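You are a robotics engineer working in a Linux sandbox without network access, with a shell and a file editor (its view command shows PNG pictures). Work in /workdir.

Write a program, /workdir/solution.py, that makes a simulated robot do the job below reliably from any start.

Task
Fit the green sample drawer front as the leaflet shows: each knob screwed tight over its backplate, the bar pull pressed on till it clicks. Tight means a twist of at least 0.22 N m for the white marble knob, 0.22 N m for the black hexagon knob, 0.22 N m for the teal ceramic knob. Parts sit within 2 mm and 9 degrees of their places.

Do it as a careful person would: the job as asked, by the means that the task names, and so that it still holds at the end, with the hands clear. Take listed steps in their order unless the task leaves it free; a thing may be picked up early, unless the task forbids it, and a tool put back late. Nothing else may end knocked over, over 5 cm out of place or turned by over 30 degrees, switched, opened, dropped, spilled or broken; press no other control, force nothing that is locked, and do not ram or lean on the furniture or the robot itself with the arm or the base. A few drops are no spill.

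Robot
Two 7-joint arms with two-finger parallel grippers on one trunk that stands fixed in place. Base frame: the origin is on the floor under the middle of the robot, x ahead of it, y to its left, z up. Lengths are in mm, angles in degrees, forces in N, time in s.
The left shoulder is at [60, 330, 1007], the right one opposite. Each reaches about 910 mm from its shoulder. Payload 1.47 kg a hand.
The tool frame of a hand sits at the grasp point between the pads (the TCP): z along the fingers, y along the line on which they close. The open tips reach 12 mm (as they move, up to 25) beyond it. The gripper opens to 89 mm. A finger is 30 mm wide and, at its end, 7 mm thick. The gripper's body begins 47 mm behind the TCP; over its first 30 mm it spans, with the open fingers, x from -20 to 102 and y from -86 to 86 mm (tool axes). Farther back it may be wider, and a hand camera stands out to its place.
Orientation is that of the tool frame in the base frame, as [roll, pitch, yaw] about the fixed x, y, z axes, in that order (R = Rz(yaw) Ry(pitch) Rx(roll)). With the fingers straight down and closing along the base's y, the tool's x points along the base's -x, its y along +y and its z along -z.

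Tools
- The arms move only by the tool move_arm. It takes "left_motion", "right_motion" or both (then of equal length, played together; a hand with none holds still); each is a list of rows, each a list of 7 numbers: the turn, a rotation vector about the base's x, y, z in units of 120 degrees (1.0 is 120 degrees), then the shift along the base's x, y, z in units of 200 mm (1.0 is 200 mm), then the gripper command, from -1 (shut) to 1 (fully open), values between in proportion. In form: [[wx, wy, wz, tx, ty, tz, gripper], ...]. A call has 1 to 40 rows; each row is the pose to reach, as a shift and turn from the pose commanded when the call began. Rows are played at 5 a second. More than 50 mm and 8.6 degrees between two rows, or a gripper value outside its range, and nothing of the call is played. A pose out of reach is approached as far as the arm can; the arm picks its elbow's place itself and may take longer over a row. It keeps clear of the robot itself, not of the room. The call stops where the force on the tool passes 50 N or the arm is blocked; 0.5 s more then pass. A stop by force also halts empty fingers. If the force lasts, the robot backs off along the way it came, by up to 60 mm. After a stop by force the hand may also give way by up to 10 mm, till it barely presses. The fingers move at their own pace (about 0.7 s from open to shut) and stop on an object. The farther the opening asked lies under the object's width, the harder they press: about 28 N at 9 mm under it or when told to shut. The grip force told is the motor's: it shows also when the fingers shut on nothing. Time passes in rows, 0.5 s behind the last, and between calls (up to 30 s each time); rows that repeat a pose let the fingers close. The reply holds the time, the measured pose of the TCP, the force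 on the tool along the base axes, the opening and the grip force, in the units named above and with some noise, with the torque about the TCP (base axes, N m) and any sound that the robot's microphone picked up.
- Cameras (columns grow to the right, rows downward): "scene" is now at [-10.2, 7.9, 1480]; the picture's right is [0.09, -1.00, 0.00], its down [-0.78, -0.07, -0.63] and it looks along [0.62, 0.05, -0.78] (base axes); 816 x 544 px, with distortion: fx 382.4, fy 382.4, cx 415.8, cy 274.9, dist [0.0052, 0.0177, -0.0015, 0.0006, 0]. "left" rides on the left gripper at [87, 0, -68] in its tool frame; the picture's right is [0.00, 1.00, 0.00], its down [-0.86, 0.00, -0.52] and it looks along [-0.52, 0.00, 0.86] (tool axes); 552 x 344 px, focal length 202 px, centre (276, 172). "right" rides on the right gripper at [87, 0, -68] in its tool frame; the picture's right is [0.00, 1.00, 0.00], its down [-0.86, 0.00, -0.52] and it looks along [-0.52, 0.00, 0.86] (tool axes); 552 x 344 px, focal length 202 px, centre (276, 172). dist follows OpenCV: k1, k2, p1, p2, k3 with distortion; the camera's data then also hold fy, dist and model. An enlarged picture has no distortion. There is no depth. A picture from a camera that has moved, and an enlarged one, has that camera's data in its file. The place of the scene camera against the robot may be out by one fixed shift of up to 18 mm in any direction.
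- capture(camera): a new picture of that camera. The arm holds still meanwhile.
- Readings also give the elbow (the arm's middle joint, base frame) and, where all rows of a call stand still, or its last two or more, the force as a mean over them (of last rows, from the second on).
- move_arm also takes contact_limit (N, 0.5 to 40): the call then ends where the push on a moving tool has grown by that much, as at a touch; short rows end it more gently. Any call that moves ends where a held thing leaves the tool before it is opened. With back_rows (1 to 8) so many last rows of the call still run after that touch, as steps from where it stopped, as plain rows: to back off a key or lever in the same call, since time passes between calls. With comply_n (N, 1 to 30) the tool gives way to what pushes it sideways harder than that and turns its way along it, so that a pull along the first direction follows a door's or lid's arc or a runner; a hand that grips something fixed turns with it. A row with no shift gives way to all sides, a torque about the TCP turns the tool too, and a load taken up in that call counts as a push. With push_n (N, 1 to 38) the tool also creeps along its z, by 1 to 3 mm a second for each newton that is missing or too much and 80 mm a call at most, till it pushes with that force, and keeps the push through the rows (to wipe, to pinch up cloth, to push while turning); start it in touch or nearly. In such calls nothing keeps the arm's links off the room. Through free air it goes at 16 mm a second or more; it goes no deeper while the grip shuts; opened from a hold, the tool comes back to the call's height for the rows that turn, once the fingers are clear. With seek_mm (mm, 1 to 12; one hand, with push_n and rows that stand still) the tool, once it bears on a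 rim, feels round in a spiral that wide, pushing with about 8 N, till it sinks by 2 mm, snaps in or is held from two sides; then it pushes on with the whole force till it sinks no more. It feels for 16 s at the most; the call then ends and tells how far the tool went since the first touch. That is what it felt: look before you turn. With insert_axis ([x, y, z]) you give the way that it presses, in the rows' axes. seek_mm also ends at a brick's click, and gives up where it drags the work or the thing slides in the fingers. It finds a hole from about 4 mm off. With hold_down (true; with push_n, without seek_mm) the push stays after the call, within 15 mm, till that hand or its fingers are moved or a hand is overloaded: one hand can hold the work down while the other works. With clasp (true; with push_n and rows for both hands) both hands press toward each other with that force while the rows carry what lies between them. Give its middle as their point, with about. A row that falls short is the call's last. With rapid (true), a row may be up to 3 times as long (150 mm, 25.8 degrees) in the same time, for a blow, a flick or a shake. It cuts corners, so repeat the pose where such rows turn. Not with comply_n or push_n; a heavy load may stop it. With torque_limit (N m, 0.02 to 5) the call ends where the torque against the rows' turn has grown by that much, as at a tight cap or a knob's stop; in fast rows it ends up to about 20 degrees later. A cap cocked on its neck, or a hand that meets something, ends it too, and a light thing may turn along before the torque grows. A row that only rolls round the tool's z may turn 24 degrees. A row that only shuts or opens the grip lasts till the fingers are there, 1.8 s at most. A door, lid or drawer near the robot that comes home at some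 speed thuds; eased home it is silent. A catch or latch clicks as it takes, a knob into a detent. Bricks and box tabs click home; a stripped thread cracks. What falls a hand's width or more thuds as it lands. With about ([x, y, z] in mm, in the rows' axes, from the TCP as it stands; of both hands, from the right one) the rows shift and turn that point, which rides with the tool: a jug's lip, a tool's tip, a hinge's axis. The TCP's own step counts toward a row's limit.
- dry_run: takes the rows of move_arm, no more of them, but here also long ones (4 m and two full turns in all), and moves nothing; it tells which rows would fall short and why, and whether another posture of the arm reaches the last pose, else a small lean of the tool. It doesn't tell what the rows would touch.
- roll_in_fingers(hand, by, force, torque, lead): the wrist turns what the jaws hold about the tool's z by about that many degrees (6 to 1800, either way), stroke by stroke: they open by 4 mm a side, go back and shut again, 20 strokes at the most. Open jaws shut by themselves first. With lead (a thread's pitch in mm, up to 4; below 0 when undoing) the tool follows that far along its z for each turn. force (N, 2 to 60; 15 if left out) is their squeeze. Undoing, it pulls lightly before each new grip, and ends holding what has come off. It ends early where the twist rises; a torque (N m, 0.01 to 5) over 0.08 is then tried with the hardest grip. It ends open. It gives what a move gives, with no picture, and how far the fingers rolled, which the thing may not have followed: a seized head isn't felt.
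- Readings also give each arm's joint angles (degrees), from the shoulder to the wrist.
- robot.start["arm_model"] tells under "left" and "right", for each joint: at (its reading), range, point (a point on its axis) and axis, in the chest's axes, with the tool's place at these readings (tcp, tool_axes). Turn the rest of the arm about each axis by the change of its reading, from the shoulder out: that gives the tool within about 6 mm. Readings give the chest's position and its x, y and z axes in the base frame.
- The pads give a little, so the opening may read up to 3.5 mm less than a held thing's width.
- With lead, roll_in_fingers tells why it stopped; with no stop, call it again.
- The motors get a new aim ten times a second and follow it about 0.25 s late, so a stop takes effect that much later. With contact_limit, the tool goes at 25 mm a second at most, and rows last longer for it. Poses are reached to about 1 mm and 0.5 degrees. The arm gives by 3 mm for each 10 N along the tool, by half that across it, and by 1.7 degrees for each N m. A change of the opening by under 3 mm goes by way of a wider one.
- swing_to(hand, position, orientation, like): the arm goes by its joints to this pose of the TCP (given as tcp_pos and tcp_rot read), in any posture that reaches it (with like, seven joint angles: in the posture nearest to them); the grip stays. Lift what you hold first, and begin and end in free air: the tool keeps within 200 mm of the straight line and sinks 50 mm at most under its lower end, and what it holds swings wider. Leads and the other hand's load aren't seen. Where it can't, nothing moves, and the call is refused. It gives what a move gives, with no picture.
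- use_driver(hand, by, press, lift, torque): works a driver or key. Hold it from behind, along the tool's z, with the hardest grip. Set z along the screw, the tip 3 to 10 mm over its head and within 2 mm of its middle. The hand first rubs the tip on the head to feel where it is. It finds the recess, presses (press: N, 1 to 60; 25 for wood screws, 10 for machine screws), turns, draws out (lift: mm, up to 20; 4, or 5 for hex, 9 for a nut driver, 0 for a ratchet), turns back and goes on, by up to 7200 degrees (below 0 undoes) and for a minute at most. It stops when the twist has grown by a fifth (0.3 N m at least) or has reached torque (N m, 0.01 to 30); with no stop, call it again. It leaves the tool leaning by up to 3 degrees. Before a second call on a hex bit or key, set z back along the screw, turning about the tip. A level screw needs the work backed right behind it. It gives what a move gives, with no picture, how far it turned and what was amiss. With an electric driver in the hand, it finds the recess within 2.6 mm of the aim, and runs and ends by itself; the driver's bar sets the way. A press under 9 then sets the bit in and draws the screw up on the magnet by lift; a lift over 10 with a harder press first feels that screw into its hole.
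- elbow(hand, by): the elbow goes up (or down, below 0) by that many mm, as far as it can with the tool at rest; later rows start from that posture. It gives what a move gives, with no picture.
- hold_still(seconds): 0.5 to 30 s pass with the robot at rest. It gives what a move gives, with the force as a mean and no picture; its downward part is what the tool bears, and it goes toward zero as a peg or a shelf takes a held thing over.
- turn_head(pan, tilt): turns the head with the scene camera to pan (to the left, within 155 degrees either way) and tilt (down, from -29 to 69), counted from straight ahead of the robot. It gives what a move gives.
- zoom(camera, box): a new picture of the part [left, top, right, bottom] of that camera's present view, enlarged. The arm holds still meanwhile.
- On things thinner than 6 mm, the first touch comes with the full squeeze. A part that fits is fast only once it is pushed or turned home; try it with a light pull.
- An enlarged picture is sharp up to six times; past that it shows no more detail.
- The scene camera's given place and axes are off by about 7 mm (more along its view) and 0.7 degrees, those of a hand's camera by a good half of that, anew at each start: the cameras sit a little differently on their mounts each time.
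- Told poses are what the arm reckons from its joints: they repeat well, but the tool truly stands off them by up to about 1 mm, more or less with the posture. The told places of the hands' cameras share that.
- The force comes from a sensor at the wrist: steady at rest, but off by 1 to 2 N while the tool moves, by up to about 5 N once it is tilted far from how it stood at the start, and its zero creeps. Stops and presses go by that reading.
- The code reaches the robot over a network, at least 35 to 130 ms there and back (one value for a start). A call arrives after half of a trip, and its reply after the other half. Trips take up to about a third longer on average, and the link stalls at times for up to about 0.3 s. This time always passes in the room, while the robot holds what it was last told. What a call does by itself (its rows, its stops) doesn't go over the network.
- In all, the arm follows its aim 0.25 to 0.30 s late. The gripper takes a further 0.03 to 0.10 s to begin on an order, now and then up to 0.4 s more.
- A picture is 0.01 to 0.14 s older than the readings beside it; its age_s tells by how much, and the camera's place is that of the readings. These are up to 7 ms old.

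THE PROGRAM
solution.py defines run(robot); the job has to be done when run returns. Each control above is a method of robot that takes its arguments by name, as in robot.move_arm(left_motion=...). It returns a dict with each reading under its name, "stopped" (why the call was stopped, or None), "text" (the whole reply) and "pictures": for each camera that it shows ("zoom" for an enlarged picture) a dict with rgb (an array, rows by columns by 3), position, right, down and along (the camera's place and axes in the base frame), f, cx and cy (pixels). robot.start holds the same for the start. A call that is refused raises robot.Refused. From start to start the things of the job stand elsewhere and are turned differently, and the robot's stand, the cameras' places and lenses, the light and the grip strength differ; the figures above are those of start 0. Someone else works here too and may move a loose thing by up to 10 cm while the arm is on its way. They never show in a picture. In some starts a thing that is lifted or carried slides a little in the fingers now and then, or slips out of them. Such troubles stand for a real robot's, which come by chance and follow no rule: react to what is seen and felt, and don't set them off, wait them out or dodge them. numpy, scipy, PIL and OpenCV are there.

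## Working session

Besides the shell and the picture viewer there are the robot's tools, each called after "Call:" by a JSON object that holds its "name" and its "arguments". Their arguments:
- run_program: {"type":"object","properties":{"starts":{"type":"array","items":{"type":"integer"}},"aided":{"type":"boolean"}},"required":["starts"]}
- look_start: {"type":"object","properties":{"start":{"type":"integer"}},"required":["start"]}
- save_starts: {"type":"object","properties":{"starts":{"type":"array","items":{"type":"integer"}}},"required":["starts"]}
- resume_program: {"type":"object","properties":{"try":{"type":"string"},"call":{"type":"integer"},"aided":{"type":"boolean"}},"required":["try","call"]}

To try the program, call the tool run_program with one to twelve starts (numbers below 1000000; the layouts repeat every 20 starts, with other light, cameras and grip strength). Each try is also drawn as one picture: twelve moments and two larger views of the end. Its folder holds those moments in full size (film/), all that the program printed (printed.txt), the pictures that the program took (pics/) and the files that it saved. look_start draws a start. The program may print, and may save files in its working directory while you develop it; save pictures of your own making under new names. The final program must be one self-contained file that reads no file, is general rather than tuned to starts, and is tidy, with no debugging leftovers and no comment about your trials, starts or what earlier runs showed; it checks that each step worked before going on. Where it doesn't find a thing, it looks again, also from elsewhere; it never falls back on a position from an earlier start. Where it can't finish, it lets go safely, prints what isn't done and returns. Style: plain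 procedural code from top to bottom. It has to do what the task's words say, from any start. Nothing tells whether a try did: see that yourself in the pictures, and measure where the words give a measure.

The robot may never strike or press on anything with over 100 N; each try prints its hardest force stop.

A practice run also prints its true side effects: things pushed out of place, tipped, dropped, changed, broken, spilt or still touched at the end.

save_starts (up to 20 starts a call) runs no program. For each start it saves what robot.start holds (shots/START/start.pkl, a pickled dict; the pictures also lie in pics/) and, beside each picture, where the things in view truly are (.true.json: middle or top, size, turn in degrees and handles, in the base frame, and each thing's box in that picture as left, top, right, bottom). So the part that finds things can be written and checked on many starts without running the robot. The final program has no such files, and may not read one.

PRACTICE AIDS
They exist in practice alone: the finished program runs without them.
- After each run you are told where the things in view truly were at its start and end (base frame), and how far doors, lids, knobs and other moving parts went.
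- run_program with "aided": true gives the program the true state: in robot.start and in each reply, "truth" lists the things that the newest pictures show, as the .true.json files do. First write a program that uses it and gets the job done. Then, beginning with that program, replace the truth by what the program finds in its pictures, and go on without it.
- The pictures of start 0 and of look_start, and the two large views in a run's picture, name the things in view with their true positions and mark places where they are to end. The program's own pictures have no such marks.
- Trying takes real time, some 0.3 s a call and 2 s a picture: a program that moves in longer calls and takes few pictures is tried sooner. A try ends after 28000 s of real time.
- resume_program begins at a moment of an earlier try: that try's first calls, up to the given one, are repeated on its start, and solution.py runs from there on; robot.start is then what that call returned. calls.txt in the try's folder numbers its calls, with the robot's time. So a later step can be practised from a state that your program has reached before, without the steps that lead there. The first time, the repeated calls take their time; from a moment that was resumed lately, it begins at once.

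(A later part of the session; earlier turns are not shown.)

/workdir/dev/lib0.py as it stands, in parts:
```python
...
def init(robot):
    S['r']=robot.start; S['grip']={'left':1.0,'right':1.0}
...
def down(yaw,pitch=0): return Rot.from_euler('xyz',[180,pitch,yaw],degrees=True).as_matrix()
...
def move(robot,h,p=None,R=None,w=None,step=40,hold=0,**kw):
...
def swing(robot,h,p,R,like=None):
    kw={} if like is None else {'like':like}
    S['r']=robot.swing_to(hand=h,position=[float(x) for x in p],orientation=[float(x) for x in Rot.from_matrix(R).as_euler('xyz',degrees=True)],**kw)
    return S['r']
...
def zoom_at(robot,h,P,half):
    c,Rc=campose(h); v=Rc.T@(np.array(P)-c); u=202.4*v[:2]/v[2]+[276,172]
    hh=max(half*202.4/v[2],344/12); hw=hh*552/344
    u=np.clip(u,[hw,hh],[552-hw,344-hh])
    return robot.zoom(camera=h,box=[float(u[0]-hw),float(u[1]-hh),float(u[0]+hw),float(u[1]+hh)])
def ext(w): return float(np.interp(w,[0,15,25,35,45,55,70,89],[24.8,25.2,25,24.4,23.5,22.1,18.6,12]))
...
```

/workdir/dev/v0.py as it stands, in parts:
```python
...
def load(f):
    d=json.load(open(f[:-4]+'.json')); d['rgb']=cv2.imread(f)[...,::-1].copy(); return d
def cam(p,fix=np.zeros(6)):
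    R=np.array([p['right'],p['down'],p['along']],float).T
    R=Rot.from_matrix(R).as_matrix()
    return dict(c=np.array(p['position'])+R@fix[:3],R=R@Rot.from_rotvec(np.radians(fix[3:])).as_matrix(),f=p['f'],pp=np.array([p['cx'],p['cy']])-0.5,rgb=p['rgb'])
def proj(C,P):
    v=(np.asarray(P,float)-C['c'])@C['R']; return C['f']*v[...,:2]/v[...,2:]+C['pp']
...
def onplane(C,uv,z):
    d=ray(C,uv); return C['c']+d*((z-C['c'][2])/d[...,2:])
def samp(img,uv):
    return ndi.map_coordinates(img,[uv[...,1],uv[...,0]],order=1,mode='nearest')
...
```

View /tmp/a.png

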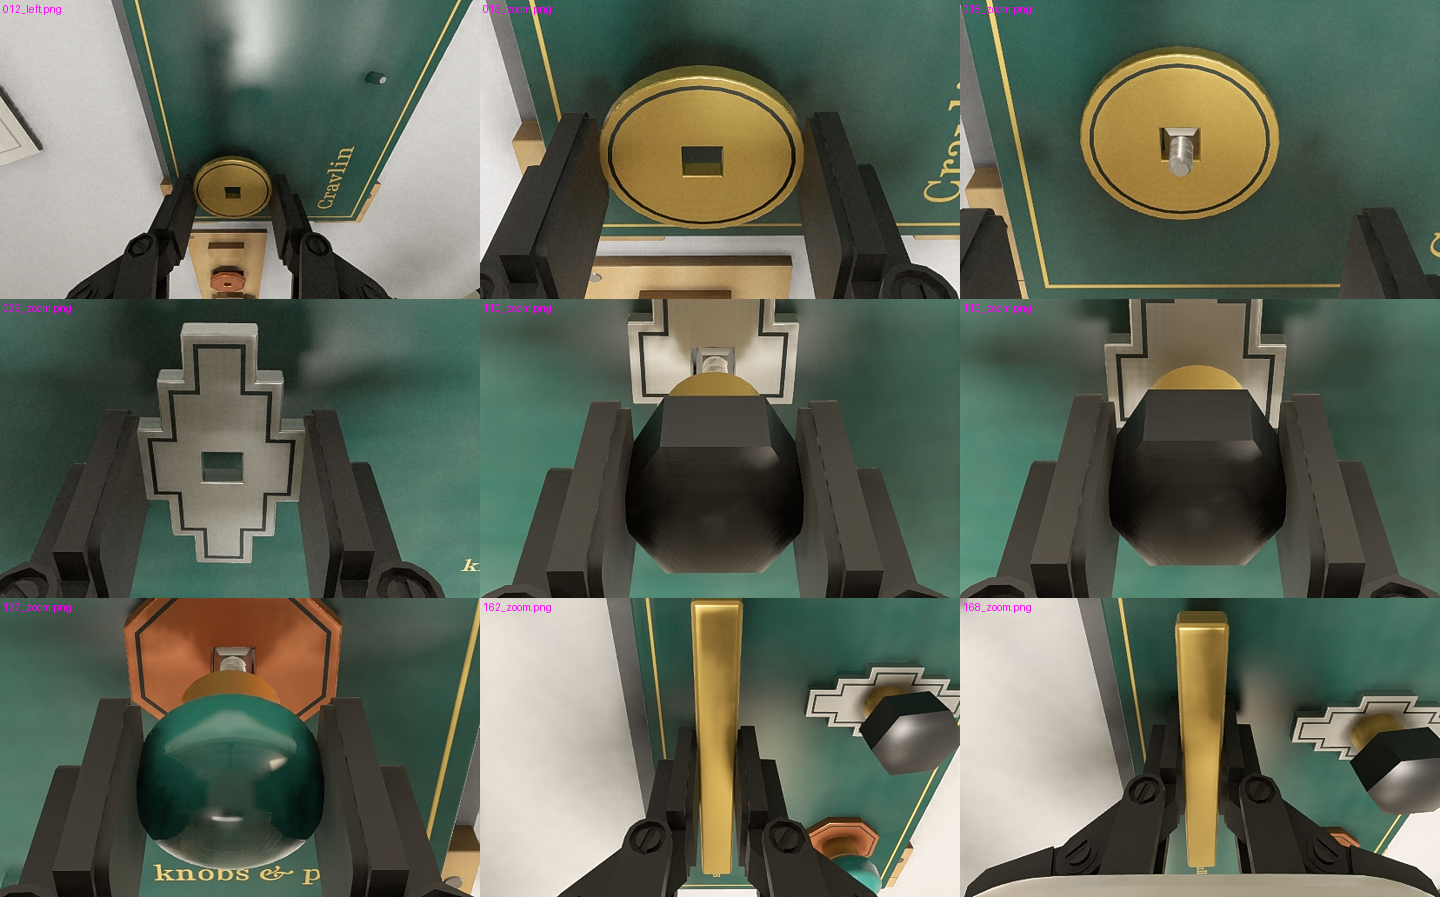

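```bash
mkdir -p /workdir/src; cd /workdir; cat > dev/fitdims.py <<'E'
from v0 import *
from scipy.spatial import ConvexHull
import sys
def lathe(profile,sides=32,phase=0,at=0):
    a=np.radians(phase)+np.arange(sides)*2*np.pi/sides
    return np.array([(at+r*np.cos(t),r*np.sin(t),z) for r,z in profile for t in a])
def block(hx,hy,z0,z1,b):
    return np.array([(sx*(hx-dx),sy*(hy-dy),z) for sx in(-1,1) for sy in(-1,1) for dx,dy,zs in((0,b,(z0+b,z1-b)),(b,0,(z0+b,z1-b)),(b,b,(z0,z1))) for z in zs])
def steps(xs,ys,z):
    q=[(xs[0],ys[0]),(xs[1],ys[0]),(xs[1],ys[1]),(xs[2],ys[1]),(xs[2],ys[2])]
    q=q+[(-x,y) for x,y in q[::-1]]; q=q+[(-x,-y) for x,y in q]
    return np.array([(x,y,z) for x,y in q])
def model(name,p):
    if name=='white': return [lathe([(p[0],0),(p[0],p[1])]),lathe([(17-p[2],p[1]),(17,p[1]+p[2]),(17,p[3]-p[4]),(17-p[4]*.3,p[3]-p[4]*.3),(17-p[4],p[3])])],[]
    if name=='teal': return [lathe([(p[0],0),(p[0],p[1])]),lathe([(p[2],p[1]),(p[3],p[4]),(17.5,p[5]),(17.5,p[6]),(p[7],p[8]),(p[9],p[10])])],[]
    if name=='black': return [lathe([(p[0],0),(p[0],p[1])]),lathe([(p[2],p[1]),(18.48,p[3]),(18.48,p[4]),(p[5],p[6])],6,30)],[]
    if name=='bar': return [block(65,p[0],p[1],p[2],p[3])]+[lathe(pr,at=s*p[9]) for s in(-1,1) for pr in([(p[4],0),(p[4],p[5]),(p[6],p[7])],[(p[6],p[7]),(p[6],p[1])])],[]
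    hole=lambda h:lathe([(h*2**.5,5)],4,45)
    if name=='round': return [lathe([(26-p[0],0),(26,p[0]),(26,5-p[0]),(26-p[0],5)])],[lathe([(p[1],5)]),lathe([(p[2],5)]),hole(p[3])]
    k=1/np.cos(np.pi/8)
    if name=='copper': return [lathe([((25-p[0])*k,0),(25*k,p[0]),(25*k,5-p[0]),((25-p[0])*k,5)],8,22.5)],[lathe([(p[1]*k,5)],8,22.5),lathe([(p[2]*k,5)],8,22.5),hole(p[3])]
    if name=='nickel':
        xs=np.array([38,p[4],p[5]]);ys=np.array([p[6],p[7],20])
        return [block(x,y,0,5,p[0]) for x,y in zip(xs,ys)],[steps(xs-p[1],ys-p[1],5),steps(xs-p[2],ys-p[2],5),hole(p[3])]
def samples(C,solids,marks,R,t,step=1.0):
    eye=(C['c']-t)@R; out=[]
    planes=[ConvexHull(s).equations for s in solids]
    loops=[(i,cv2.convexHull(proj(C,s@R.T+t).astype(np.float32),returnPoints=False)[:,0]) for i,s in enumerate(solids)]+[(len(solids)+i,np.arange(len(m))) for i,m in enumerate(marks)]
    al=solids+marks
    for i,idx in loops:
        for a,b in zip(idx,np.roll(idx,-1)):
            L=np.linalg.norm(al[i][a]-al[i][b]); n=max(1,int(L/step))
            for u in (np.arange(n)+.5)/n:
                P=al[i][a]*(1-u)+al[i][b]*u; hid=False
                if i<len(solids):
                  for j,E in enumerate(planes):
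                    if j==i: continue
                    d0=E[:,:3]@P+E[:,3]-.15; dd=E[:,:3]@(eye-P)
                    tt=-d0/np.where(abs(dd)<1e-9,1e-9,dd)
                    if max(0,tt[dd<0].max())<min(1,tt[dd>=0].min()): hid=True
                if not hid: out.append((i,a,b,u))
    return out
def pts(al,S): return np.array([al[i][a]*(1-u)+al[i][b]*u for i,a,b,u in S]),np.array([al[i][b]-al[i][a] for i,a,b,u in S])
def fit(name,p0,views,sig=1.0,init_rad=30):
    p=np.array(p0,float); n=len(p)
    x=np.r_[p,np.zeros(6*len(views))]
    def pose(x,k):
        _,P,yaw=views[k]; v=x[n+6*k:n+6*k+6]
        return Rot.from_rotvec(np.radians(v[3:])).as_matrix()@Rot.from_euler('z',yaw,degrees=True).as_matrix(),np.array(P)+v[:3]
    G=[]
    for C,_,_ in views:
        im=C['rgb'].astype(float); G.append([(ndi.gaussian_filter(im[...,c],1.0,order=(0,1)),ndi.gaussian_filter(im[...,c],1.0,order=(1,0))) for c in range(3)])
    def resp(k,q,nn): return np.sqrt(sum((samp(gx,q)*nn[...,0]+samp(gy,q)*nn[...,1])**2 for gx,gy in G[k]))
    for it,rad in enumerate((0,8,6,4,3,2,2,2)):
        so,ma=model(name,x[:n]); obs=[]
        for k,(C,_,_) in enumerate(views):
            R,t=pose(x,k); S=samples(C,so,ma,R,t); P,T=pts(so+ma,S); T/=np.linalg.norm(T,axis=1)[:,None]
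            uv=proj(C,P@R.T+t); d=proj(C,(P+.1*T)@R.T+t)-uv; nn=d[:,::-1]*[1,-1]; nn/=np.linalg.norm(nn,axis=1)[:,None]
            if it==0:
                g=np.arange(-init_rad*2,init_rad*2+1,2.); sh=np.stack(np.meshgrid(g,g),-1).reshape(-1,2)
                v=resp(k,uv[None]+sh[:,None],nn[None]); b=sh[(v/(v+3)).mean(1).argmax()]
                x[n+6*k:n+6*k+3]+=C['R'][:,:2]@b*((t-C['c'])@C['R'][:,2])/C['f']; continue
            s=np.arange(-rad,rad+.01,.2); v=resp(k,uv[:,None]+s[None,:,None]*nn[:,None],nn[:,None])
            kk=(v*np.exp(-.5*(s/rad)**2)).argmax(1); ok=(v.max(1)>1.5)&(kk>0)&(kk<len(s)-1)&(uv>3).all(1)&(uv<np.array(C['rgb'].shape[1::-1])-4).all(1)
            obs.append((S,ok,uv+s[kk,None]*nn,nn))
        if it==0: continue
        def f(x):
            so,ma=model(name,x[:n]); r=[(x[:n]-p)/(sig if it>2 else .05)]
            for k,(S,ok,q,nn) in enumerate(obs):
                R,t=pose(x,k); P,_=pts(so+ma,S); r.append(((proj(views[k][0],P@R.T+t)-q)*nn).sum(1)[ok]); r.append(x[n+6*k:n+6*k+6]/[8,8,8,.5,.5,5])
            return np.concatenate(r)
        r=least_squares(f,x,loss='soft_l1',f_scale=.5,max_nfev=8); x=r.x
    print(name,x[:n],'med',np.median(abs(r.fun))); print(x[n:].reshape(-1,6))
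    ims=[]
    so,ma=model(name,x[:n])
    for k,(C,_,_) in enumerate(views):
        R,t=pose(x,k); P,_=pts(so+ma,samples(C,so,ma,R,t)); I=C['rgb'].copy()
        for u,v in np.round(proj(C,P@R.T+t)).astype(int):
            if 0<=v<I.shape[0] and 0<=u<I.shape[1]: I[v:v+2,u:u+2]=(255,0,255)
        ims.append(I[:344,:552])
    return ims
fl=np.load('/tmp/fixL.npy')[:6]
L=lambda r,n,f=np.zeros(6):cam(load(glob.glob(f'/workdir/runs/{r}_start1/pics/{n}_*.png')[0]),f)
ims=[]
if sys.argv[1]=='a':
  ims+=fit('white',[11,15,.8,31,1.5],[(L('004','036'),(632,-368,740),0),(L('003','063'),(632,-368,740),0)])
  ims+=fit('teal',[11,15,12,16.5,18,19.5,26,16,28.5,8,33],[(L('004','043'),(662,-297,740),0),(L('003','068'),(662,-297,740),0)])
  ims+=fit('black',[11,15,14,17,29,11,32],[(L('004','039'),(569,-461,740),12),(L('003','065'),(569,-461,740),12)])
  ims+=fit('bar',[7,23,33,.8,8,13,5.5,17,0,48],[(L('004','032'),(496,-272,740),131),(L('003','070'),(496,-272,740),131),(L('004','046'),(496,-272,740),131)])
else:
  ims+=fit('round',[.5,23.4,22.4,5.3],[(L('004','024',fl),(660,253,751),0),(L('003','051',fl),(660,253,751),0),(L('003','054',fl),(660,253,751),0)])
  ims+=fit('copper',[.5,22.5,21.5,5.3],[(L('004','026',fl),(661,324,751),-5),(L('003','056',fl),(661,324,751),-5)])
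  ims+=fit('nickel',[.5,2.3,3.3,5.3,26,12,7.5,13.5],[(L('004','028',fl),(654,403,751),-3),(L('003','058',fl),(654,403,751),-3),(L('006','034',fl),(648,0,760),0)])
while len(ims)%3: ims.append(ims[0]*0)
cv2.imwrite(f'/tmp/{sys.argv[1]}.png',np.vstack([np.hstack(ims[k:k+3]) for k in range(0,len(ims),3)])[...,::-1])
E
cd dev; (python3 fitdims.py a > /tmp/fa.txt & python3 fitdims.py b > /tmp/fb.txt; wait); cat /tmp/fa.txt /tmp/fb.txt
```

```text
white [11.03 14.05  1.37 30.91  1.49] med 0.19872942509601507
[[ 0.96  3.62 -3.03  0.51 -0.09 -1.87]
 [-0.96  0.89 -4.81  0.35  0.01 -4.98]]
teal [11.12 14.78 12.04 16.69 18.39 19.79 29.33 15.89 31.47 10.54 33.67] med 0.2432856133439403
[[  3.67   2.66  -6.85  -0.49   0.24   1.61]
 [ -4.02   0.39 -10.22   0.39   3.87  -0.61]]
black [10.79 14.66 13.44 17.48 31.31 11.   32.  ] med 0.34580945486137293
[[ 1.04  0.86 -4.98 -0.53 -0.29 -0.38]
 [-2.3   0.14 -7.04  0.93  2.6  -0.06]]
bar [ 6.89 22.12 33.    0.86  7.96 12.03  5.46 16.04  0.   48.08] med 0.1951626308156736
[[ 2.98  1.   -3.06 -0.3   0.3  -0.12]
 [-1.11  0.13 -4.4   0.02 -0.28 -0.06]
 [-0.83 -0.79 -4.65  0.25 -0.   -0.2 ]]
round [ 1.38 22.79 21.78  5.11] med 0.2069750420814073
[[ 0.81 -1.39  3.74 -0.22 -0.09  0.3 ]
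 [ 2.33 -1.84  3.41 -0.03  0.11  0.9 ]
 [-0.67 -3.9   3.71  0.17 -0.03  0.54]]
copper [ 2.5  20.95 19.96  5.  ] med 0.19998051150933843
[[ 2.17 -1.14  8.93  0.14  0.37 -0.01]
 [ 5.35 -1.65  8.12  0.06 -0.02 -0.15]]
nickel [ 0.33  2.38  3.39  5.39 25.95 11.91  7.9  13.91] med 0.19586304608792493
[[-0.58 -0.49 -1.14  0.47  0.45  0.  ]
 [-0.69 -1.69 -0.53  0.13  0.15  0.02]
 [-0.48 -1.22 -0.69 -0.03  0.14  0.05]]
```

View /tmp/a.png

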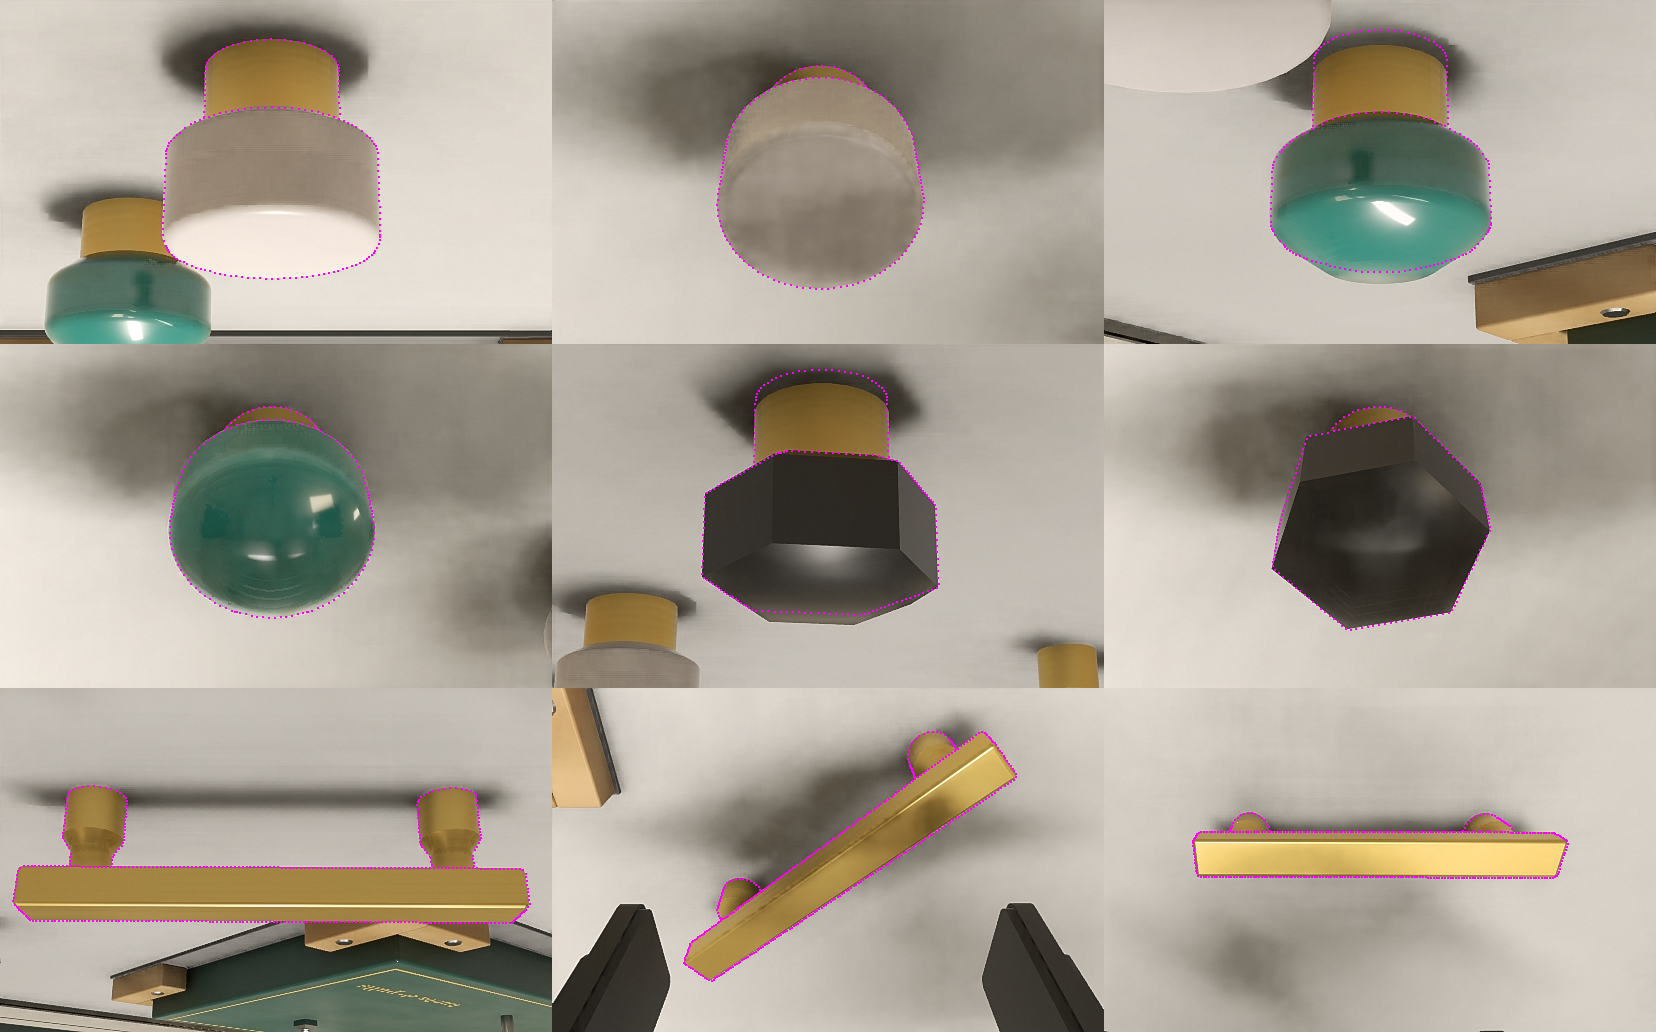

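```bash
cd /workdir/dev; python3 - <<'E'
s=open('fitdims.py').read()
s=s.replace("if name=='teal': return [lathe([(p[0],0),(p[0],p[1])]),lathe([(p[2],p[1]),(p[3],p[4]),(17.5,p[5]),(17.5,p[6]),(p[7],p[8]),(p[9],p[10])])],[]",
"if name=='teal': return [lathe([(11,0),(11,14)]),lathe([(p[0],14),(p[1],p[2]),(p[3],p[4]),(p[3],p[5]),(p[6],p[7]),(p[8],33)])],[]")
s=s.replace("if name=='black': return [lathe([(p[0],0),(p[0],p[1])]),lathe([(p[2],p[1]),(18.48,p[3]),(18.48,p[4]),(p[5],p[6])],6,30)],[]",
"if name=='black': return [lathe([(11,0),(11,14)]),lathe([(p[0],14),(p[1],p[2]),(p[1],p[3]),(p[4],32)],6,30)],[]")
s=s.replace("[lathe([(26-p[0],0),(26,p[0]),(26,5-p[0]),(26-p[0],5)])]","[lathe([(p[4]-p[0],0),(p[4],p[0]),(p[4],5-p[0]),(p[4]-p[0],5)])]")
s=s.replace("[lathe([((25-p[0])*k,0),(25*k,p[0]),(25*k,5-p[0]),((25-p[0])*k,5)],8,22.5)]","[lathe([((p[4]-p[0])*k,0),(p[4]*k,p[0]),(p[4]*k,5-p[0]),((p[4]-p[0])*k,5)],8,22.5)]")
s=s.replace("[8,8,8,.5,.5,5]","[8,8,.05,.2,.2,5]").replace("x[n+6*k:n+6*k+3]+=C['R'][:,:2]@b*((t-C['c'])@C['R'][:,2])/C['f']","x[n+6*k:n+6*k+3]+=onplane(C,proj(C,t)+b,t[2])-t")
s=s.replace("im=C['rgb'].astype(float); G","im=C['rgb'].astype(float); m=im.mean(2,keepdims=True); im=(im-m)*2+m*.5; G")
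i=s.index("if sys.argv[1]=='a'"); j=s.index("while len(ims)")
s=s[:i]+"""if sys.argv[1]=='a':
  ims+=fit('teal',[12,16.5,16,17.5,17.5,27,15.5,29.5,8.5],[(L('004','043'),(662,-297,736.8),0),(L('003','068'),(662,-297,735.3),0)])
  ims+=fit('black',[15,18.5,16,29,10.5],[(L('004','039'),(569,-461,736.8),12),(L('003','065'),(569,-461,735.3),12)])
else:
  ims+=fit('round',[.4,23.5,22.5,5.3,26],[(L('004','024',fl),(660,253,750.2),0),(L('003','051',fl),(660,253,750.2),0),(L('003','054',fl),(660,253,750.2),0)])
  ims+=fit('copper',[.4,22.5,21.5,5.3,25],[(L('004','026',fl),(661,324,750.2),-5),(L('003','056',fl),(661,324,750.2),-5)])
"""+s[j:]
open('fitdims.py','w').write(s)
E
(python3 fitdims.py a > /tmp/fa.txt & python3 fitdims.py b > /tmp/fb.txt; wait); cat /tmp/fa.txt /tmp/fb.txt; python3 -c "
import cv2,numpy as np
a=cv2.imread('/tmp/a.png');b=cv2.imread('/tmp/b.png')
cv2.imwrite('/tmp/a.png',np.vstack([a[:344],np.hstack([a[344:,:552],b[:344,:552],b[344:,:552]])]))"
```

```text
teal [12.   15.75 14.81 17.18 16.41 26.36 16.08 28.    9.03] med 0.19233094452735394
[[ 2.67  1.44  0.02 -0.05 -0.15  0.67]
 [-0.72  0.26 -0.01  0.21  0.04 -2.53]]
black [17.04 18.52 15.12 29.1  14.21] med 0.19431718861642427
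[[ 1.24  2.53  0.01  0.19 -0.33  0.2 ]
 [-1.19 -0.15 -0.    0.15 -0.05  0.31]]
round [ 0.   23.68 22.63  5.28 25.92] med 0.20341861114964294
[[-0.73 -1.23 -1.01  0.07  0.67  0.38]
 [-0.61 -1.67  0.01 -0.04 -0.26  0.8 ]
 [-0.56 -0.88  0.21 -0.06 -0.02  0.55]]
copper [ 0.16 22.55 21.51  5.29 24.83] med 0.20538183977791113
[[-0.3  -0.95 -0.03  0.03  0.04 -0.05]
 [-0.65 -1.43  0.46  0.07 -0.08 -0.08]]
```

View /tmp/a.png

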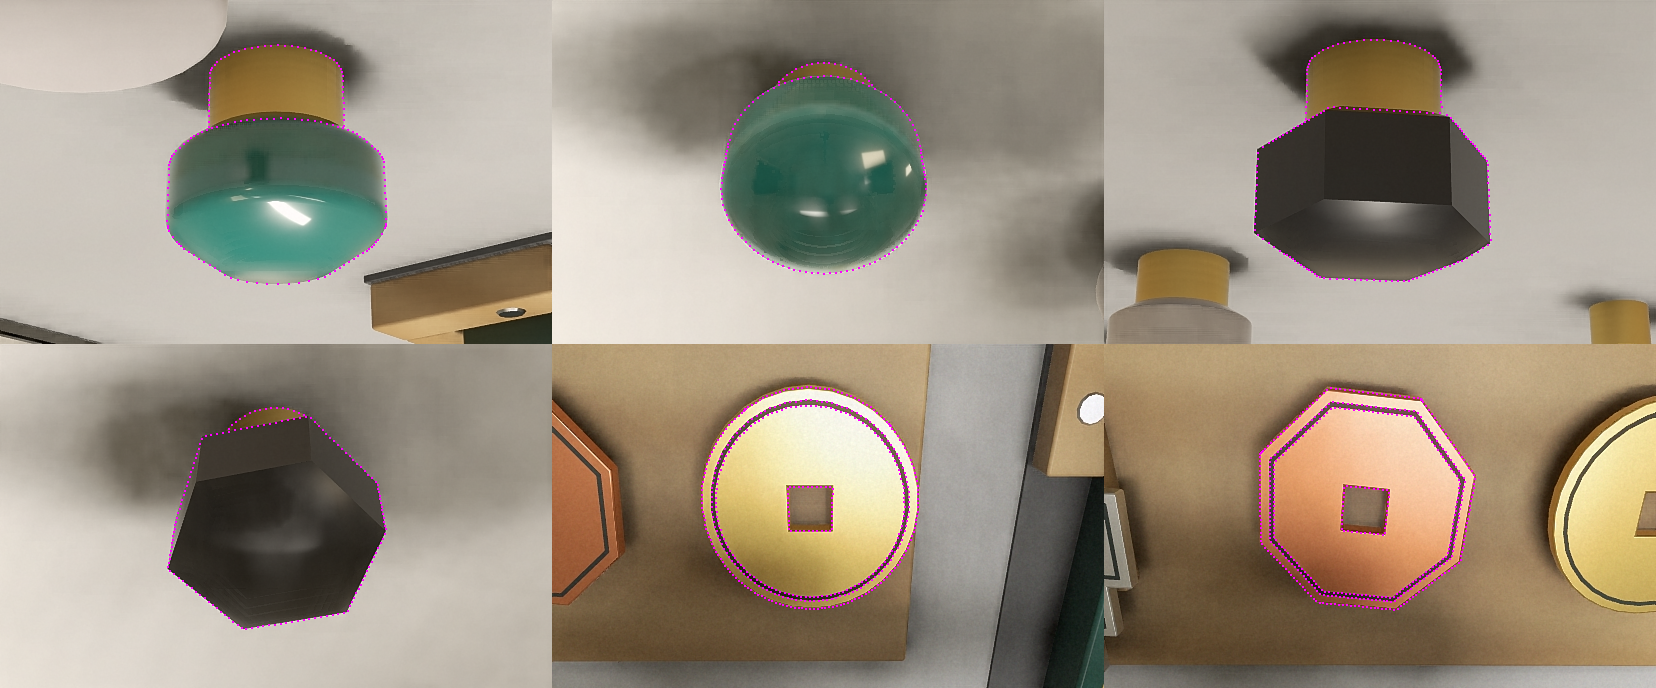

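```bash
cd /workdir; cat > dev/e5.py <<'E'
def scene_zoom(robot,pic,P,half):
    R=np.array([pic['right'],pic['down'],pic['along']]).T; v=(np.array(P)-pic['position'])@R
    u=pic['f']*v[:2]/v[2]+[pic['cx'],pic['cy']]; hw=half*pic['f']/v[2]; hh=hw*2/3
    u=np.clip(u,[hw,hh],[816-hw,544-hh])
    return robot.zoom(camera='scene',box=[float(u[0]-hw),float(u[1]-hh),float(u[0]+hw),float(u[1]+hh)])
def run(robot):
    init(robot); log=[]
    T={}
    def note(r,tag):
        for t in r.get('truth',[]): T[t['name']]=t
        log.append((tag,r['pictures'],dict(T),dict(S['r'])))
    swing(robot,'left',[340,430,1120],down(0),like=[-20,-20,0,110,0,90,-20])
    r=swing(robot,'right',[340,-430,1120],down(0),like=[-20,-20,0,110,0,90,20]); print(r['left_joint angles'],r['right_joint angles'])
    r=robot.turn_head(pan=0,tilt=48); S['r']=r
    r=robot.capture(camera='scene'); note(r,'scene'); pic=r['pictures']['scene']
    B=np.array(T['round brass backplate']['centre'])+[-45,-253,7]
    def survey(tag):
        for dy in (380,0,-380): note(scene_zoom(robot,pic,B+[60,dy,0],350),tag)
    survey('survey')
    for h,sg in (('left',1),('right',-1)):
        P=B+[-50,sg*40,115]
        for yaw in (-80*sg,0,80*sg):
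            move(robot,h,P,down(yaw-25*sg)); note(robot.capture(camera=h),'cal')
        move(robot,h,P+[0,0,-50],down(0)); note(robot.capture(camera=h),'cal'); note(zoom_at(robot,h,B+[-40,110,0],50),'calzoom')
        for n,t in list(T.items()):
            if ('plate' in n)==(h=='left') and 'front' not in n and 'leaflet' not in n:
                P=np.array(t['centre']); Q=P+[0,0,75]; Q[0]=min(Q[0],730)
                move(robot,h,Q,down(0)); note(zoom_at(robot,h,P,75 if 'bar' in n else 50),'look '+n)
        if h=='right':
            r=robot.dry_run(right_motion=[[0,0,0,0,0,0,1],[0,0,0,3,0,0,1]]); print({k:v for k,v in r.items() if k!='truth'})
            r=robot.dry_run(right_motion=[[0,0,0,0,0,0.1,1]]); print({k:v for k,v in r.items() if k!='truth'})
            rng=np.random.default_rng(int(abs(T['white marble knob']['centre'][1])))
            for k,(n,w) in enumerate((('white marble knob',34),('black hexagon knob',32),('teal ceramic knob',35),('brass bar pull',14))):
                t=T[n]; P=np.array(t['centre'])
                if P[0]>750: continue
                yaw=(t['yaw']+90)%180-90 if w==14 else (t['yaw']+30)%60-30
                move(robot,h,[P[0],P[1],840],down(yaw),w=w+16); move(robot,h,[P[0],P[1],(761 if w==14 else 753)+ext(w)],step=15); move(robot,h,w=0,hold=3); move(robot,h,[P[0],P[1],830])
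                move(robot,h,[450,-250+90*k if w>14 else -380,830],down(rng.uniform(-90,90))); note(zoom_at(robot,h,pose(h)[0]+[0,0,-20],60 if w==14 else 30),'held '+n)
                p,R=pose(h); lean=Rot.from_euler('y' if w>14 else 'x',rng.uniform(30,50),degrees=True).as_matrix()
                move(robot,h,[p[0],p[1],800+(15 if w==14 else 0)],R@lean); move(robot,h,w=w+25,hold=3); move(robot,h,[p[0],p[1],870],down(0))
            S['r']=robot.hold_still(seconds=4)
        move(robot,h,[340,430*sg,1120],down(0))
    note(robot.capture(camera='scene'),'scene2'); 
    for dy in (0,-380): note(scene_zoom(robot,pic,B+[-40,dy,0],350),'survey2')
    for n,t in list(T.items()):
        if 'knob' in n or 'bar' in n:
            P=np.array(t['centre']); Q=P+[0,0,85]; Q[0]=min(Q[0],730)
            if P[2]>700: move(robot,'right',Q,down(0)); note(zoom_at(robot,'right',P,75 if 'bar' in n else 50),'look2 '+n)
    pickle.dump(log,open('log.pkl','wb'))
E
cat dev/lib0.py dev/e5.py > solution.py
```

```text
(no output)
```

Call:
{"name": "run_program", "arguments": {"starts": [3,6,8,11,13,16,17,19], "aided": true}}

```text
start 3: the program ran to its end; ended at 130 s after 91 calls; force stops 0; side effects: none; picture: runs/007_start3/film.png
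truly, at the start (base frame, mm): round brass backplate middle [660.0, 403.0, 757.0], turned -90.0 degrees; stepped nickel backplate middle [659.0, 543.0, 757.0], turned -85.0 degrees; copper octagon backplate middle [660.0, 475.0, 757.0], turned -90.0 degrees; white marble knob middle [648.0, -190.0, 755.0], turned -118.0 degrees; black hexagon knob middle [550.0, -232.0, 756.0], turned -50.0 degrees; teal ceramic knob middle [653.0, -108.0, 756.0], turned -93.0 degrees; brass bar pull middle [467.0, -137.0, 756.0], turned -58.0 degrees
truly, at the end (base frame, mm): round brass backplate middle [660.0, 403.0, 757.0], turned -90.0 degrees; stepped nickel backplate middle [659.0, 543.0, 757.0], turned -85.0 degrees; copper octagon backplate middle [660.0, 475.0, 757.0], turned -90.0 degrees; white marble knob middle [551.0, -192.0, 757.0], turned 165.0 degrees; black hexagon knob middle [543.0, -229.0, 755.0], turned -22.0 degrees; teal ceramic knob middle [391.0, -6.0, 756.0], turned -164.0 degrees; brass bar pull middle [454.0, -381.0, 748.0], turned 18.0 degrees
[-18.3, -33.8, -0.8, 122.2, -0.6, 91.6, -19.0] [5.4, -35.8, -16.3, 122.0, -9.5, 92.7, -8.4]
{'stopped': None, 'text': 'right hand would fall short: row 2 (row 2: the arm is stretched; short by 314.0 mm and 0.0 degrees; no clear posture reaches the last pose from here)', 'right hand would fall short': 'row 2 (row 2: the arm is stretched; short by 314.0 mm and 0.0 degrees; no clear posture reaches the last pose from here)', 'pictures': {}}
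{'stopped': None, 'text': 'every row is in reach', 'every row is in reach': '', 'pictures': {}}

start 6: the program ran to its end; ended at 115 s after 91 calls; force stops 0; side effects: none; picture: runs/007_start6/film.png
truly, at the start (base frame, mm): round brass backplate middle [660.0, 253.0, 757.0], turned -90.0 degrees; stepped nickel backplate middle [664.0, 391.0, 757.0], turned -92.0 degrees; copper octagon backplate middle [660.0, 325.0, 757.0], turned -90.0 degrees; white marble knob middle [656.0, -322.0, 755.0], turned -117.0 degrees; black hexagon knob middle [584.0, -390.0, 756.0], turned -123.0 degrees; teal ceramic knob middle [694.0, -235.0, 756.0], turned 116.0 degrees; brass bar pull middle [444.0, -233.0, 756.0], turned -129.0 degrees; sample drawer front middle [615.0, 0.0, 761.0], turned -90.0 degrees
truly, at the end (base frame, mm): round brass backplate middle [660.0, 253.0, 757.0], turned -90.0 degrees; stepped nickel backplate middle [664.0, 391.0, 757.0], turned -92.0 degrees; copper octagon backplate middle [660.0, 325.0, 757.0], turned -90.0 degrees; white marble knob middle [465.0, -261.0, 756.0], turned -133.0 degrees; black hexagon knob middle [465.0, -139.0, 756.0], turned -168.0 degrees; teal ceramic knob middle [374.0, -76.0, 756.0], turned -123.0 degrees; brass bar pull middle [441.0, -231.0, 756.0], turned -129.0 degrees; sample drawer front middle [615.0, 0.0, 761.0], turned -90.0 degrees
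[-18.7, -33.6, -0.6, 122.0, -0.4, 91.7, -19.2] [6.4, -35.8, -17.1, 121.8, -9.7, 92.9, -8.0]
{'stopped': None, 'text': 'right hand would fall short: row 2 (row 2: the arm is stretched; short by 269.0 mm and 0.0 degrees; no clear posture reaches the last pose from here)', 'right hand would fall short': 'row 2 (row 2: the arm is stretched; short by 269.0 mm and 0.0 degrees; no clear posture reaches the last pose from here)', 'pictures': {}}
{'stopped': None, 'text': 'every row is in reach', 'every row is in reach': '', 'pictures': {}}

start 8: the program ran to its end; ended at 117 s after 82 calls; force stops 0; side effects: none; picture: runs/007_start8/film.png
truly, at the start (base frame, mm): round brass backplate middle [660.0, 353.0, 757.0], turned -90.0 degrees; stepped nickel backplate middle [659.0, 502.0, 757.0], turned -91.0 degrees; copper octagon backplate middle [660.0, 425.0, 757.0], turned -90.0 degrees; white marble knob middle [773.0, -198.0, 755.0], turned -69.0 degrees; black hexagon knob middle [577.0, -394.0, 756.0], turned 145.0 degrees; teal ceramic knob middle [647.0, -191.0, 756.0], turned -80.0 degrees; brass bar pull middle [494.0, -148.0, 756.0], turned -46.0 degrees; sample drawer front middle [615.0, 100.0, 761.0], turned -90.0 degrees
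truly, at the end (base frame, mm): round brass backplate middle [660.0, 353.0, 757.0], turned -90.0 degrees; stepped nickel backplate middle [659.0, 502.0, 757.0], turned -91.0 degrees; copper octagon backplate middle [660.0, 425.0, 757.0], turned -90.0 degrees; white marble knob middle [773.0, -198.0, 755.0], turned -69.0 degrees; black hexagon knob middle [464.0, -170.0, 756.0], turned 137.0 degrees; teal ceramic knob middle [444.0, -80.0, 758.0], turned -168.0 degrees; brass bar pull middle [426.0, -354.0, 748.0], turned 52.0 degrees
[-18.7, -33.9, -0.6, 122.3, -0.5, 91.4, -19.3] [5.1, -35.5, -16.1, 121.7, -9.2, 92.9, -8.6]
{'stopped': None, 'text': 'right hand would fall short: row 2 (row 2: the arm is stretched; short by 337.0 mm and 0.0 degrees; no clear posture reaches the last pose from here)', 'right hand would fall short': 'row 2 (row 2: the arm is stretched; short by 337.0 mm and 0.0 degrees; no clear posture reaches the last pose from here)', 'pictures': {}}
{'stopped': None, 'text': 'every row is in reach', 'every row is in reach': '', 'pictures': {}}

start 11: the program ran to its end; ended at 97 s after 73 calls; force stops 0; side effects: none; picture: runs/007_start11/film.png
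truly, at the start (base frame, mm): round brass backplate middle [710.0, 253.0, 757.0], turned -90.0 degrees; stepped nickel backplate middle [712.0, 401.0, 757.0], turned -87.0 degrees; copper octagon backplate middle [710.0, 325.0, 757.0], turned -90.0 degrees; white marble knob middle [808.0, -352.0, 755.0], turned -107.0 degrees; black hexagon knob middle [628.0, -294.0, 756.0], turned -121.0 degrees; teal ceramic knob middle [775.0, -245.0, 756.0], turned -128.0 degrees; brass bar pull middle [508.0, -278.0, 756.0], turned -25.0 degrees; sample drawer front middle [665.0, 0.0, 761.0], turned -90.0 degrees
truly, at the end (base frame, mm): round brass backplate middle [710.0, 253.0, 757.0], turned -90.0 degrees; stepped nickel backplate middle [712.0, 401.0, 757.0], turned -87.0 degrees; copper octagon backplate middle [710.0, 325.0, 757.0], turned -90.0 degrees; white marble knob middle [808.0, -352.0, 755.0], turned -107.0 degrees; black hexagon knob middle [584.0, -328.0, 756.0], turned -50.0 degrees; teal ceramic knob middle [775.0, -245.0, 756.0], turned -128.0 degrees; brass bar pull middle [440.0, -369.0, 756.0], turned 47.0 degrees; sample drawer front middle [665.0, 0.0, 761.0], turned -90.0 degrees
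[-19.0, -33.8, -0.4, 122.2, -0.3, 91.6, -19.3] [5.3, -35.8, -16.2, 122.0, -9.5, 92.7, -8.3]
{'stopped': None, 'text': 'right hand would fall short: row 2 (row 2: the arm is stretched; short by 330.0 mm and 0.0 degrees; no clear posture reaches the last pose from here)', 'right hand would fall short': 'row 2 (row 2: the arm is stretched; short by 330.0 mm and 0.0 degrees; no clear posture reaches the last pose from here)', 'pictures': {}}
{'stopped': None, 'text': 'every row is in reach', 'every row is in reach': '', 'pictures': {}}

start 13: the program ran to its end; ended at 121 s after 91 calls; force stops 0; side effects: none; picture: runs/007_start13/film.png
truly, at the start (base frame, mm): round brass backplate middle [610.0, 303.0, 757.0], turned -90.0 degrees; stepped nickel backplate middle [610.0, 447.0, 757.0], turned -90.0 degrees; copper octagon backplate middle [610.0, 375.0, 757.0], turned -90.0 degrees; white marble knob middle [695.0, -178.0, 755.0], turned 9.0 degrees; black hexagon knob middle [564.0, -382.0, 756.0], turned -76.0 degrees; teal ceramic knob middle [517.0, -227.0, 756.0], turned -98.0 degrees; brass bar pull middle [440.0, -250.0, 756.0], turned -106.0 degrees; sample drawer front middle [565.0, 50.0, 761.0], turned -90.0 degrees
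truly, at the end (base frame, mm): round brass backplate middle [610.0, 303.0, 757.0], turned -90.0 degrees; stepped nickel backplate middle [610.0, 447.0, 757.0], turned -90.0 degrees; copper octagon backplate middle [610.0, 375.0, 757.0], turned -90.0 degrees; white marble knob middle [477.0, -240.0, 756.0], turned -17.0 degrees; black hexagon knob middle [459.0, -164.0, 756.0], turned 169.0 degrees; teal ceramic knob middle [548.0, 424.0, 758.0], turned 146.0 degrees; brass bar pull middle [382.0, -326.0, 756.0], turned -123.0 degrees; sample drawer front middle [565.0, 50.0, 761.0], turned -90.0 degrees
[-18.2, -33.8, -1.0, 122.2, -0.5, 91.6, -19.0] [7.3, -36.3, -17.4, 122.1, -10.2, 92.6, -7.5]
{'stopped': None, 'text': 'right hand would fall short: row 2 (row 2: the arm is stretched; short by 266.0 mm and 0.0 degrees; no clear posture reaches the last pose from here)', 'right hand would fall short': 'row 2 (row 2: the arm is stretched; short by 266.0 mm and 0.0 degrees; no clear posture reaches the last pose from here)', 'pictures': {}}
{'stopped': None, 'text': 'every row is in reach', 'every row is in reach': '', 'pictures': {}}

start 16: the program ran to its end; ended at 122 s after 91 calls; force stops 0; side effects: none; picture: runs/007_start16/film.png
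truly, at the start (base frame, mm): round brass backplate middle [610.0, 203.0, 757.0], turned -90.0 degrees; stepped nickel backplate middle [610.0, 347.0, 757.0], turned -90.0 degrees; copper octagon backplate middle [610.0, 275.0, 757.0], turned -90.0 degrees; white marble knob middle [560.0, -331.0, 755.0], turned 103.0 degrees; black hexagon knob middle [732.0, -389.0, 756.0], turned -159.0 degrees; teal ceramic knob middle [683.0, -314.0, 756.0], turned 25.0 degrees; brass bar pull middle [477.0, -339.0, 756.0], turned -56.0 degrees; sample drawer front middle [565.0, -50.0, 761.0], turned -90.0 degrees
truly, at the end (base frame, mm): round brass backplate middle [610.0, 203.0, 757.0], turned -90.0 degrees; stepped nickel backplate middle [610.0, 347.0, 757.0], turned -90.0 degrees; copper octagon backplate middle [610.0, 275.0, 757.0], turned -90.0 degrees; white marble knob middle [405.0, -244.0, 755.0], turned 41.0 degrees; black hexagon knob middle [434.0, -170.0, 756.0], turned 76.0 degrees; teal ceramic knob middle [353.0, -201.0, 756.0], turned -6.0 degrees; brass bar pull middle [474.0, -328.0, 756.0], turned -57.0 degrees; sample drawer front middle [565.0, -50.0, 761.0], turned -90.0 degrees
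[-17.9, -33.7, -1.2, 122.1, -0.5, 91.6, -18.9] [7.0, -36.1, -17.3, 121.9, -10.0, 92.9, -7.5]
{'stopped': None, 'text': 'right hand would fall short: row 2 (row 2: the arm is stretched; short by 296.0 mm and 0.0 degrees; no clear posture reaches the last pose from here)', 'right hand would fall short': 'row 2 (row 2: the arm is stretched; short by 296.0 mm and 0.0 degrees; no clear posture reaches the last pose from here)', 'pictures': {}}
{'stopped': None, 'text': 'every row is in reach', 'every row is in reach': '', 'pictures': {}}

start 17: the program ran to its end; ended at 127 s after 91 calls; force stops 0; side effects: none; picture: runs/007_start17/film.png
truly, at the start (base frame, mm): round brass backplate middle [712.0, 355.0, 757.0], turned -91.0 degrees; stepped nickel backplate middle [710.0, 498.0, 757.0], turned -89.0 degrees; copper octagon backplate middle [710.0, 425.0, 757.0], turned -90.0 degrees; white marble knob middle [692.0, -268.0, 755.0], turned -90.0 degrees; black hexagon knob middle [747.0, -293.0, 756.0], turned 101.0 degrees; teal ceramic knob middle [678.0, -189.0, 756.0], turned -105.0 degrees; brass bar pull middle [621.0, -209.0, 756.0], turned -85.0 degrees; sample drawer front middle [665.0, 100.0, 761.0], turned -90.0 degrees
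truly, at the end (base frame, mm): round brass backplate middle [712.0, 355.0, 757.0], turned -91.0 degrees; stepped nickel backplate middle [710.0, 498.0, 757.0], turned -89.0 degrees; copper octagon backplate middle [710.0, 425.0, 757.0], turned -90.0 degrees; white marble knob middle [450.0, -242.0, 756.0], turned 6.0 degrees; black hexagon knob middle [452.0, -202.0, 756.0], turned 171.0 degrees; teal ceramic knob middle [453.0, -63.0, 756.0], turned -39.0 degrees; brass bar pull middle [459.0, -374.0, 748.0], turned 3.0 degrees
[-18.9, -33.9, -0.6, 122.2, -0.2, 91.5, -19.4] [6.2, -36.0, -16.9, 122.0, -9.7, 92.5, -7.9]
{'stopped': None, 'text': 'right hand would fall short: row 2 (row 2: the arm is stretched; short by 450.0 mm and 0.0 degrees; no clear posture reaches the last pose from here)', 'right hand would fall short': 'row 2 (row 2: the arm is stretched; short by 450.0 mm and 0.0 degrees; no clear posture reaches the last pose from here)', 'pictures': {}}
{'stopped': None, 'text': 'every row is in reach', 'every row is in reach': '', 'pictures': {}}

start 19: the program ran to its end; ended at 128 s after 91 calls; force stops 0; side effects: none; picture: runs/007_start19/film.png
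truly, at the start (base frame, mm): round brass backplate middle [660.0, 353.0, 757.0], turned -90.0 degrees; stepped nickel backplate middle [660.0, 497.0, 757.0], turned -88.0 degrees; copper octagon backplate middle [660.0, 425.0, 757.0], turned -90.0 degrees; white marble knob middle [660.0, -235.0, 755.0], turned 118.0 degrees; black hexagon knob middle [551.0, -364.0, 756.0], turned -63.0 degrees; teal ceramic knob middle [664.0, -142.0, 756.0], turned -84.0 degrees; brass bar pull middle [515.0, -226.0, 756.0], turned -106.0 degrees
truly, at the end (base frame, mm): round brass backplate middle [660.0, 353.0, 757.0], turned -90.0 degrees; stepped nickel backplate middle [660.0, 497.0, 757.0], turned -88.0 degrees; copper octagon backplate middle [660.0, 425.0, 757.0], turned -90.0 degrees; white marble knob middle [386.0, -224.0, 755.0], turned 43.0 degrees; black hexagon knob middle [432.0, -124.0, 756.0], turned -171.0 degrees; teal ceramic knob middle [466.0, -80.0, 758.0], turned -12.0 degrees; brass bar pull middle [423.0, -366.0, 756.0], turned -136.0 degrees
[-18.7, -33.7, -0.7, 122.1, -0.3, 91.6, -19.5] [5.6, -36.1, -16.3, 122.1, -9.6, 92.5, -8.1]
{'stopped': None, 'text': 'right hand would fall short: row 2 (row 2: the arm is stretched; short by 340.0 mm and 0.0 degrees; no clear posture reaches the last pose from here)', 'right hand would fall short': 'row 2 (row 2: the arm is stretched; short by 340.0 mm and 0.0 degrees; no clear posture reaches the last pose from here)', 'pictures': {}}
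{'stopped': None, 'text': 'every row is in reach', 'every row is in reach': '', 'pictures': {}}
```

```bash
cd /workdir; ls runs/007_start3; python3 - <<'E'
import pickle,glob
for s in (3,6,8,11,13,16,17,19):
    log=pickle.load(open(glob.glob(f'runs/007_start{s}/**/log.pkl',recursive=True)[0],'rb'))
    out=[]
    for tag,pics,T,r in log:
        if tag.startswith('held'):
            t=T[tag[5:]]; out.append(f"{tag[5:10]} o={r['right_opening']} dz={r['right_tcp_pos'][2]-t['centre'][2]:.0f} tilt={t['tilt']}")
    print(s,out,'| end tilts',[(n[:5],t['tilt']) for n,t in log[-1][2].items() if 'knob' in n or 'bar' in n])
E
```

```text
calls.txt
film
film.png
log.pkl
pics
printed.txt
solution.py
3 ['white o=0.0 dz=74 tilt=93', 'black o=0.0 dz=75 tilt=70', 'teal  o=34.3 dz=21 tilt=4', 'brass o=14.0 dz=28 tilt=0'] | end tilts [('white', 93), ('black', 70), ('teal ', 70), ('brass', 93)]
6 ['white o=33.5 dz=22 tilt=0', 'black o=32.0 dz=21 tilt=0', 'teal  o=34.8 dz=21 tilt=0', 'brass o=0.0 dz=74 tilt=0'] | end tilts [('white', 66), ('black', 90), ('teal ', 67), ('brass', 0)]
8 ['black o=31.9 dz=21 tilt=0', 'teal  o=34.4 dz=20 tilt=4', 'brass o=13.9 dz=29 tilt=0'] | end tilts [('white', 0), ('black', 71), ('teal ', 96), ('brass', 93)]
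11 ['black o=0.0 dz=73 tilt=180', 'brass o=14.0 dz=30 tilt=0'] | end tilts [('white', 0), ('black', 180), ('teal ', 0), ('brass', 0)]
13 ['white o=34.0 dz=22 tilt=1', 'black o=32.0 dz=20 tilt=0', 'teal  o=34.4 dz=21 tilt=1', 'brass o=14.0 dz=30 tilt=0'] | end tilts [('white', 69), ('black', 90), ('teal ', 96), ('brass', 180)]
16 ['white o=33.6 dz=22 tilt=1', 'black o=32.0 dz=20 tilt=0', 'teal  o=34.8 dz=21 tilt=0', 'brass o=0.0 dz=76 tilt=0'] | end tilts [('white', 180), ('black', 90), ('teal ', 69), ('brass', 0)]
17 ['white o=33.6 dz=23 tilt=1', 'black o=32.1 dz=22 tilt=1', 'teal  o=34.8 dz=20 tilt=1', 'brass o=14.1 dz=29 tilt=1'] | end tilts [('white', 66), ('black', 180), ('teal ', 67), ('brass', 93)]
19 ['white o=33.6 dz=23 tilt=0', 'black o=32.0 dz=21 tilt=1', 'teal  o=34.7 dz=21 tilt=0', 'brass o=14.1 dz=30 tilt=1'] | end tilts [('white', 180), ('black', 180), ('teal ', 96), ('brass', 0)]
```

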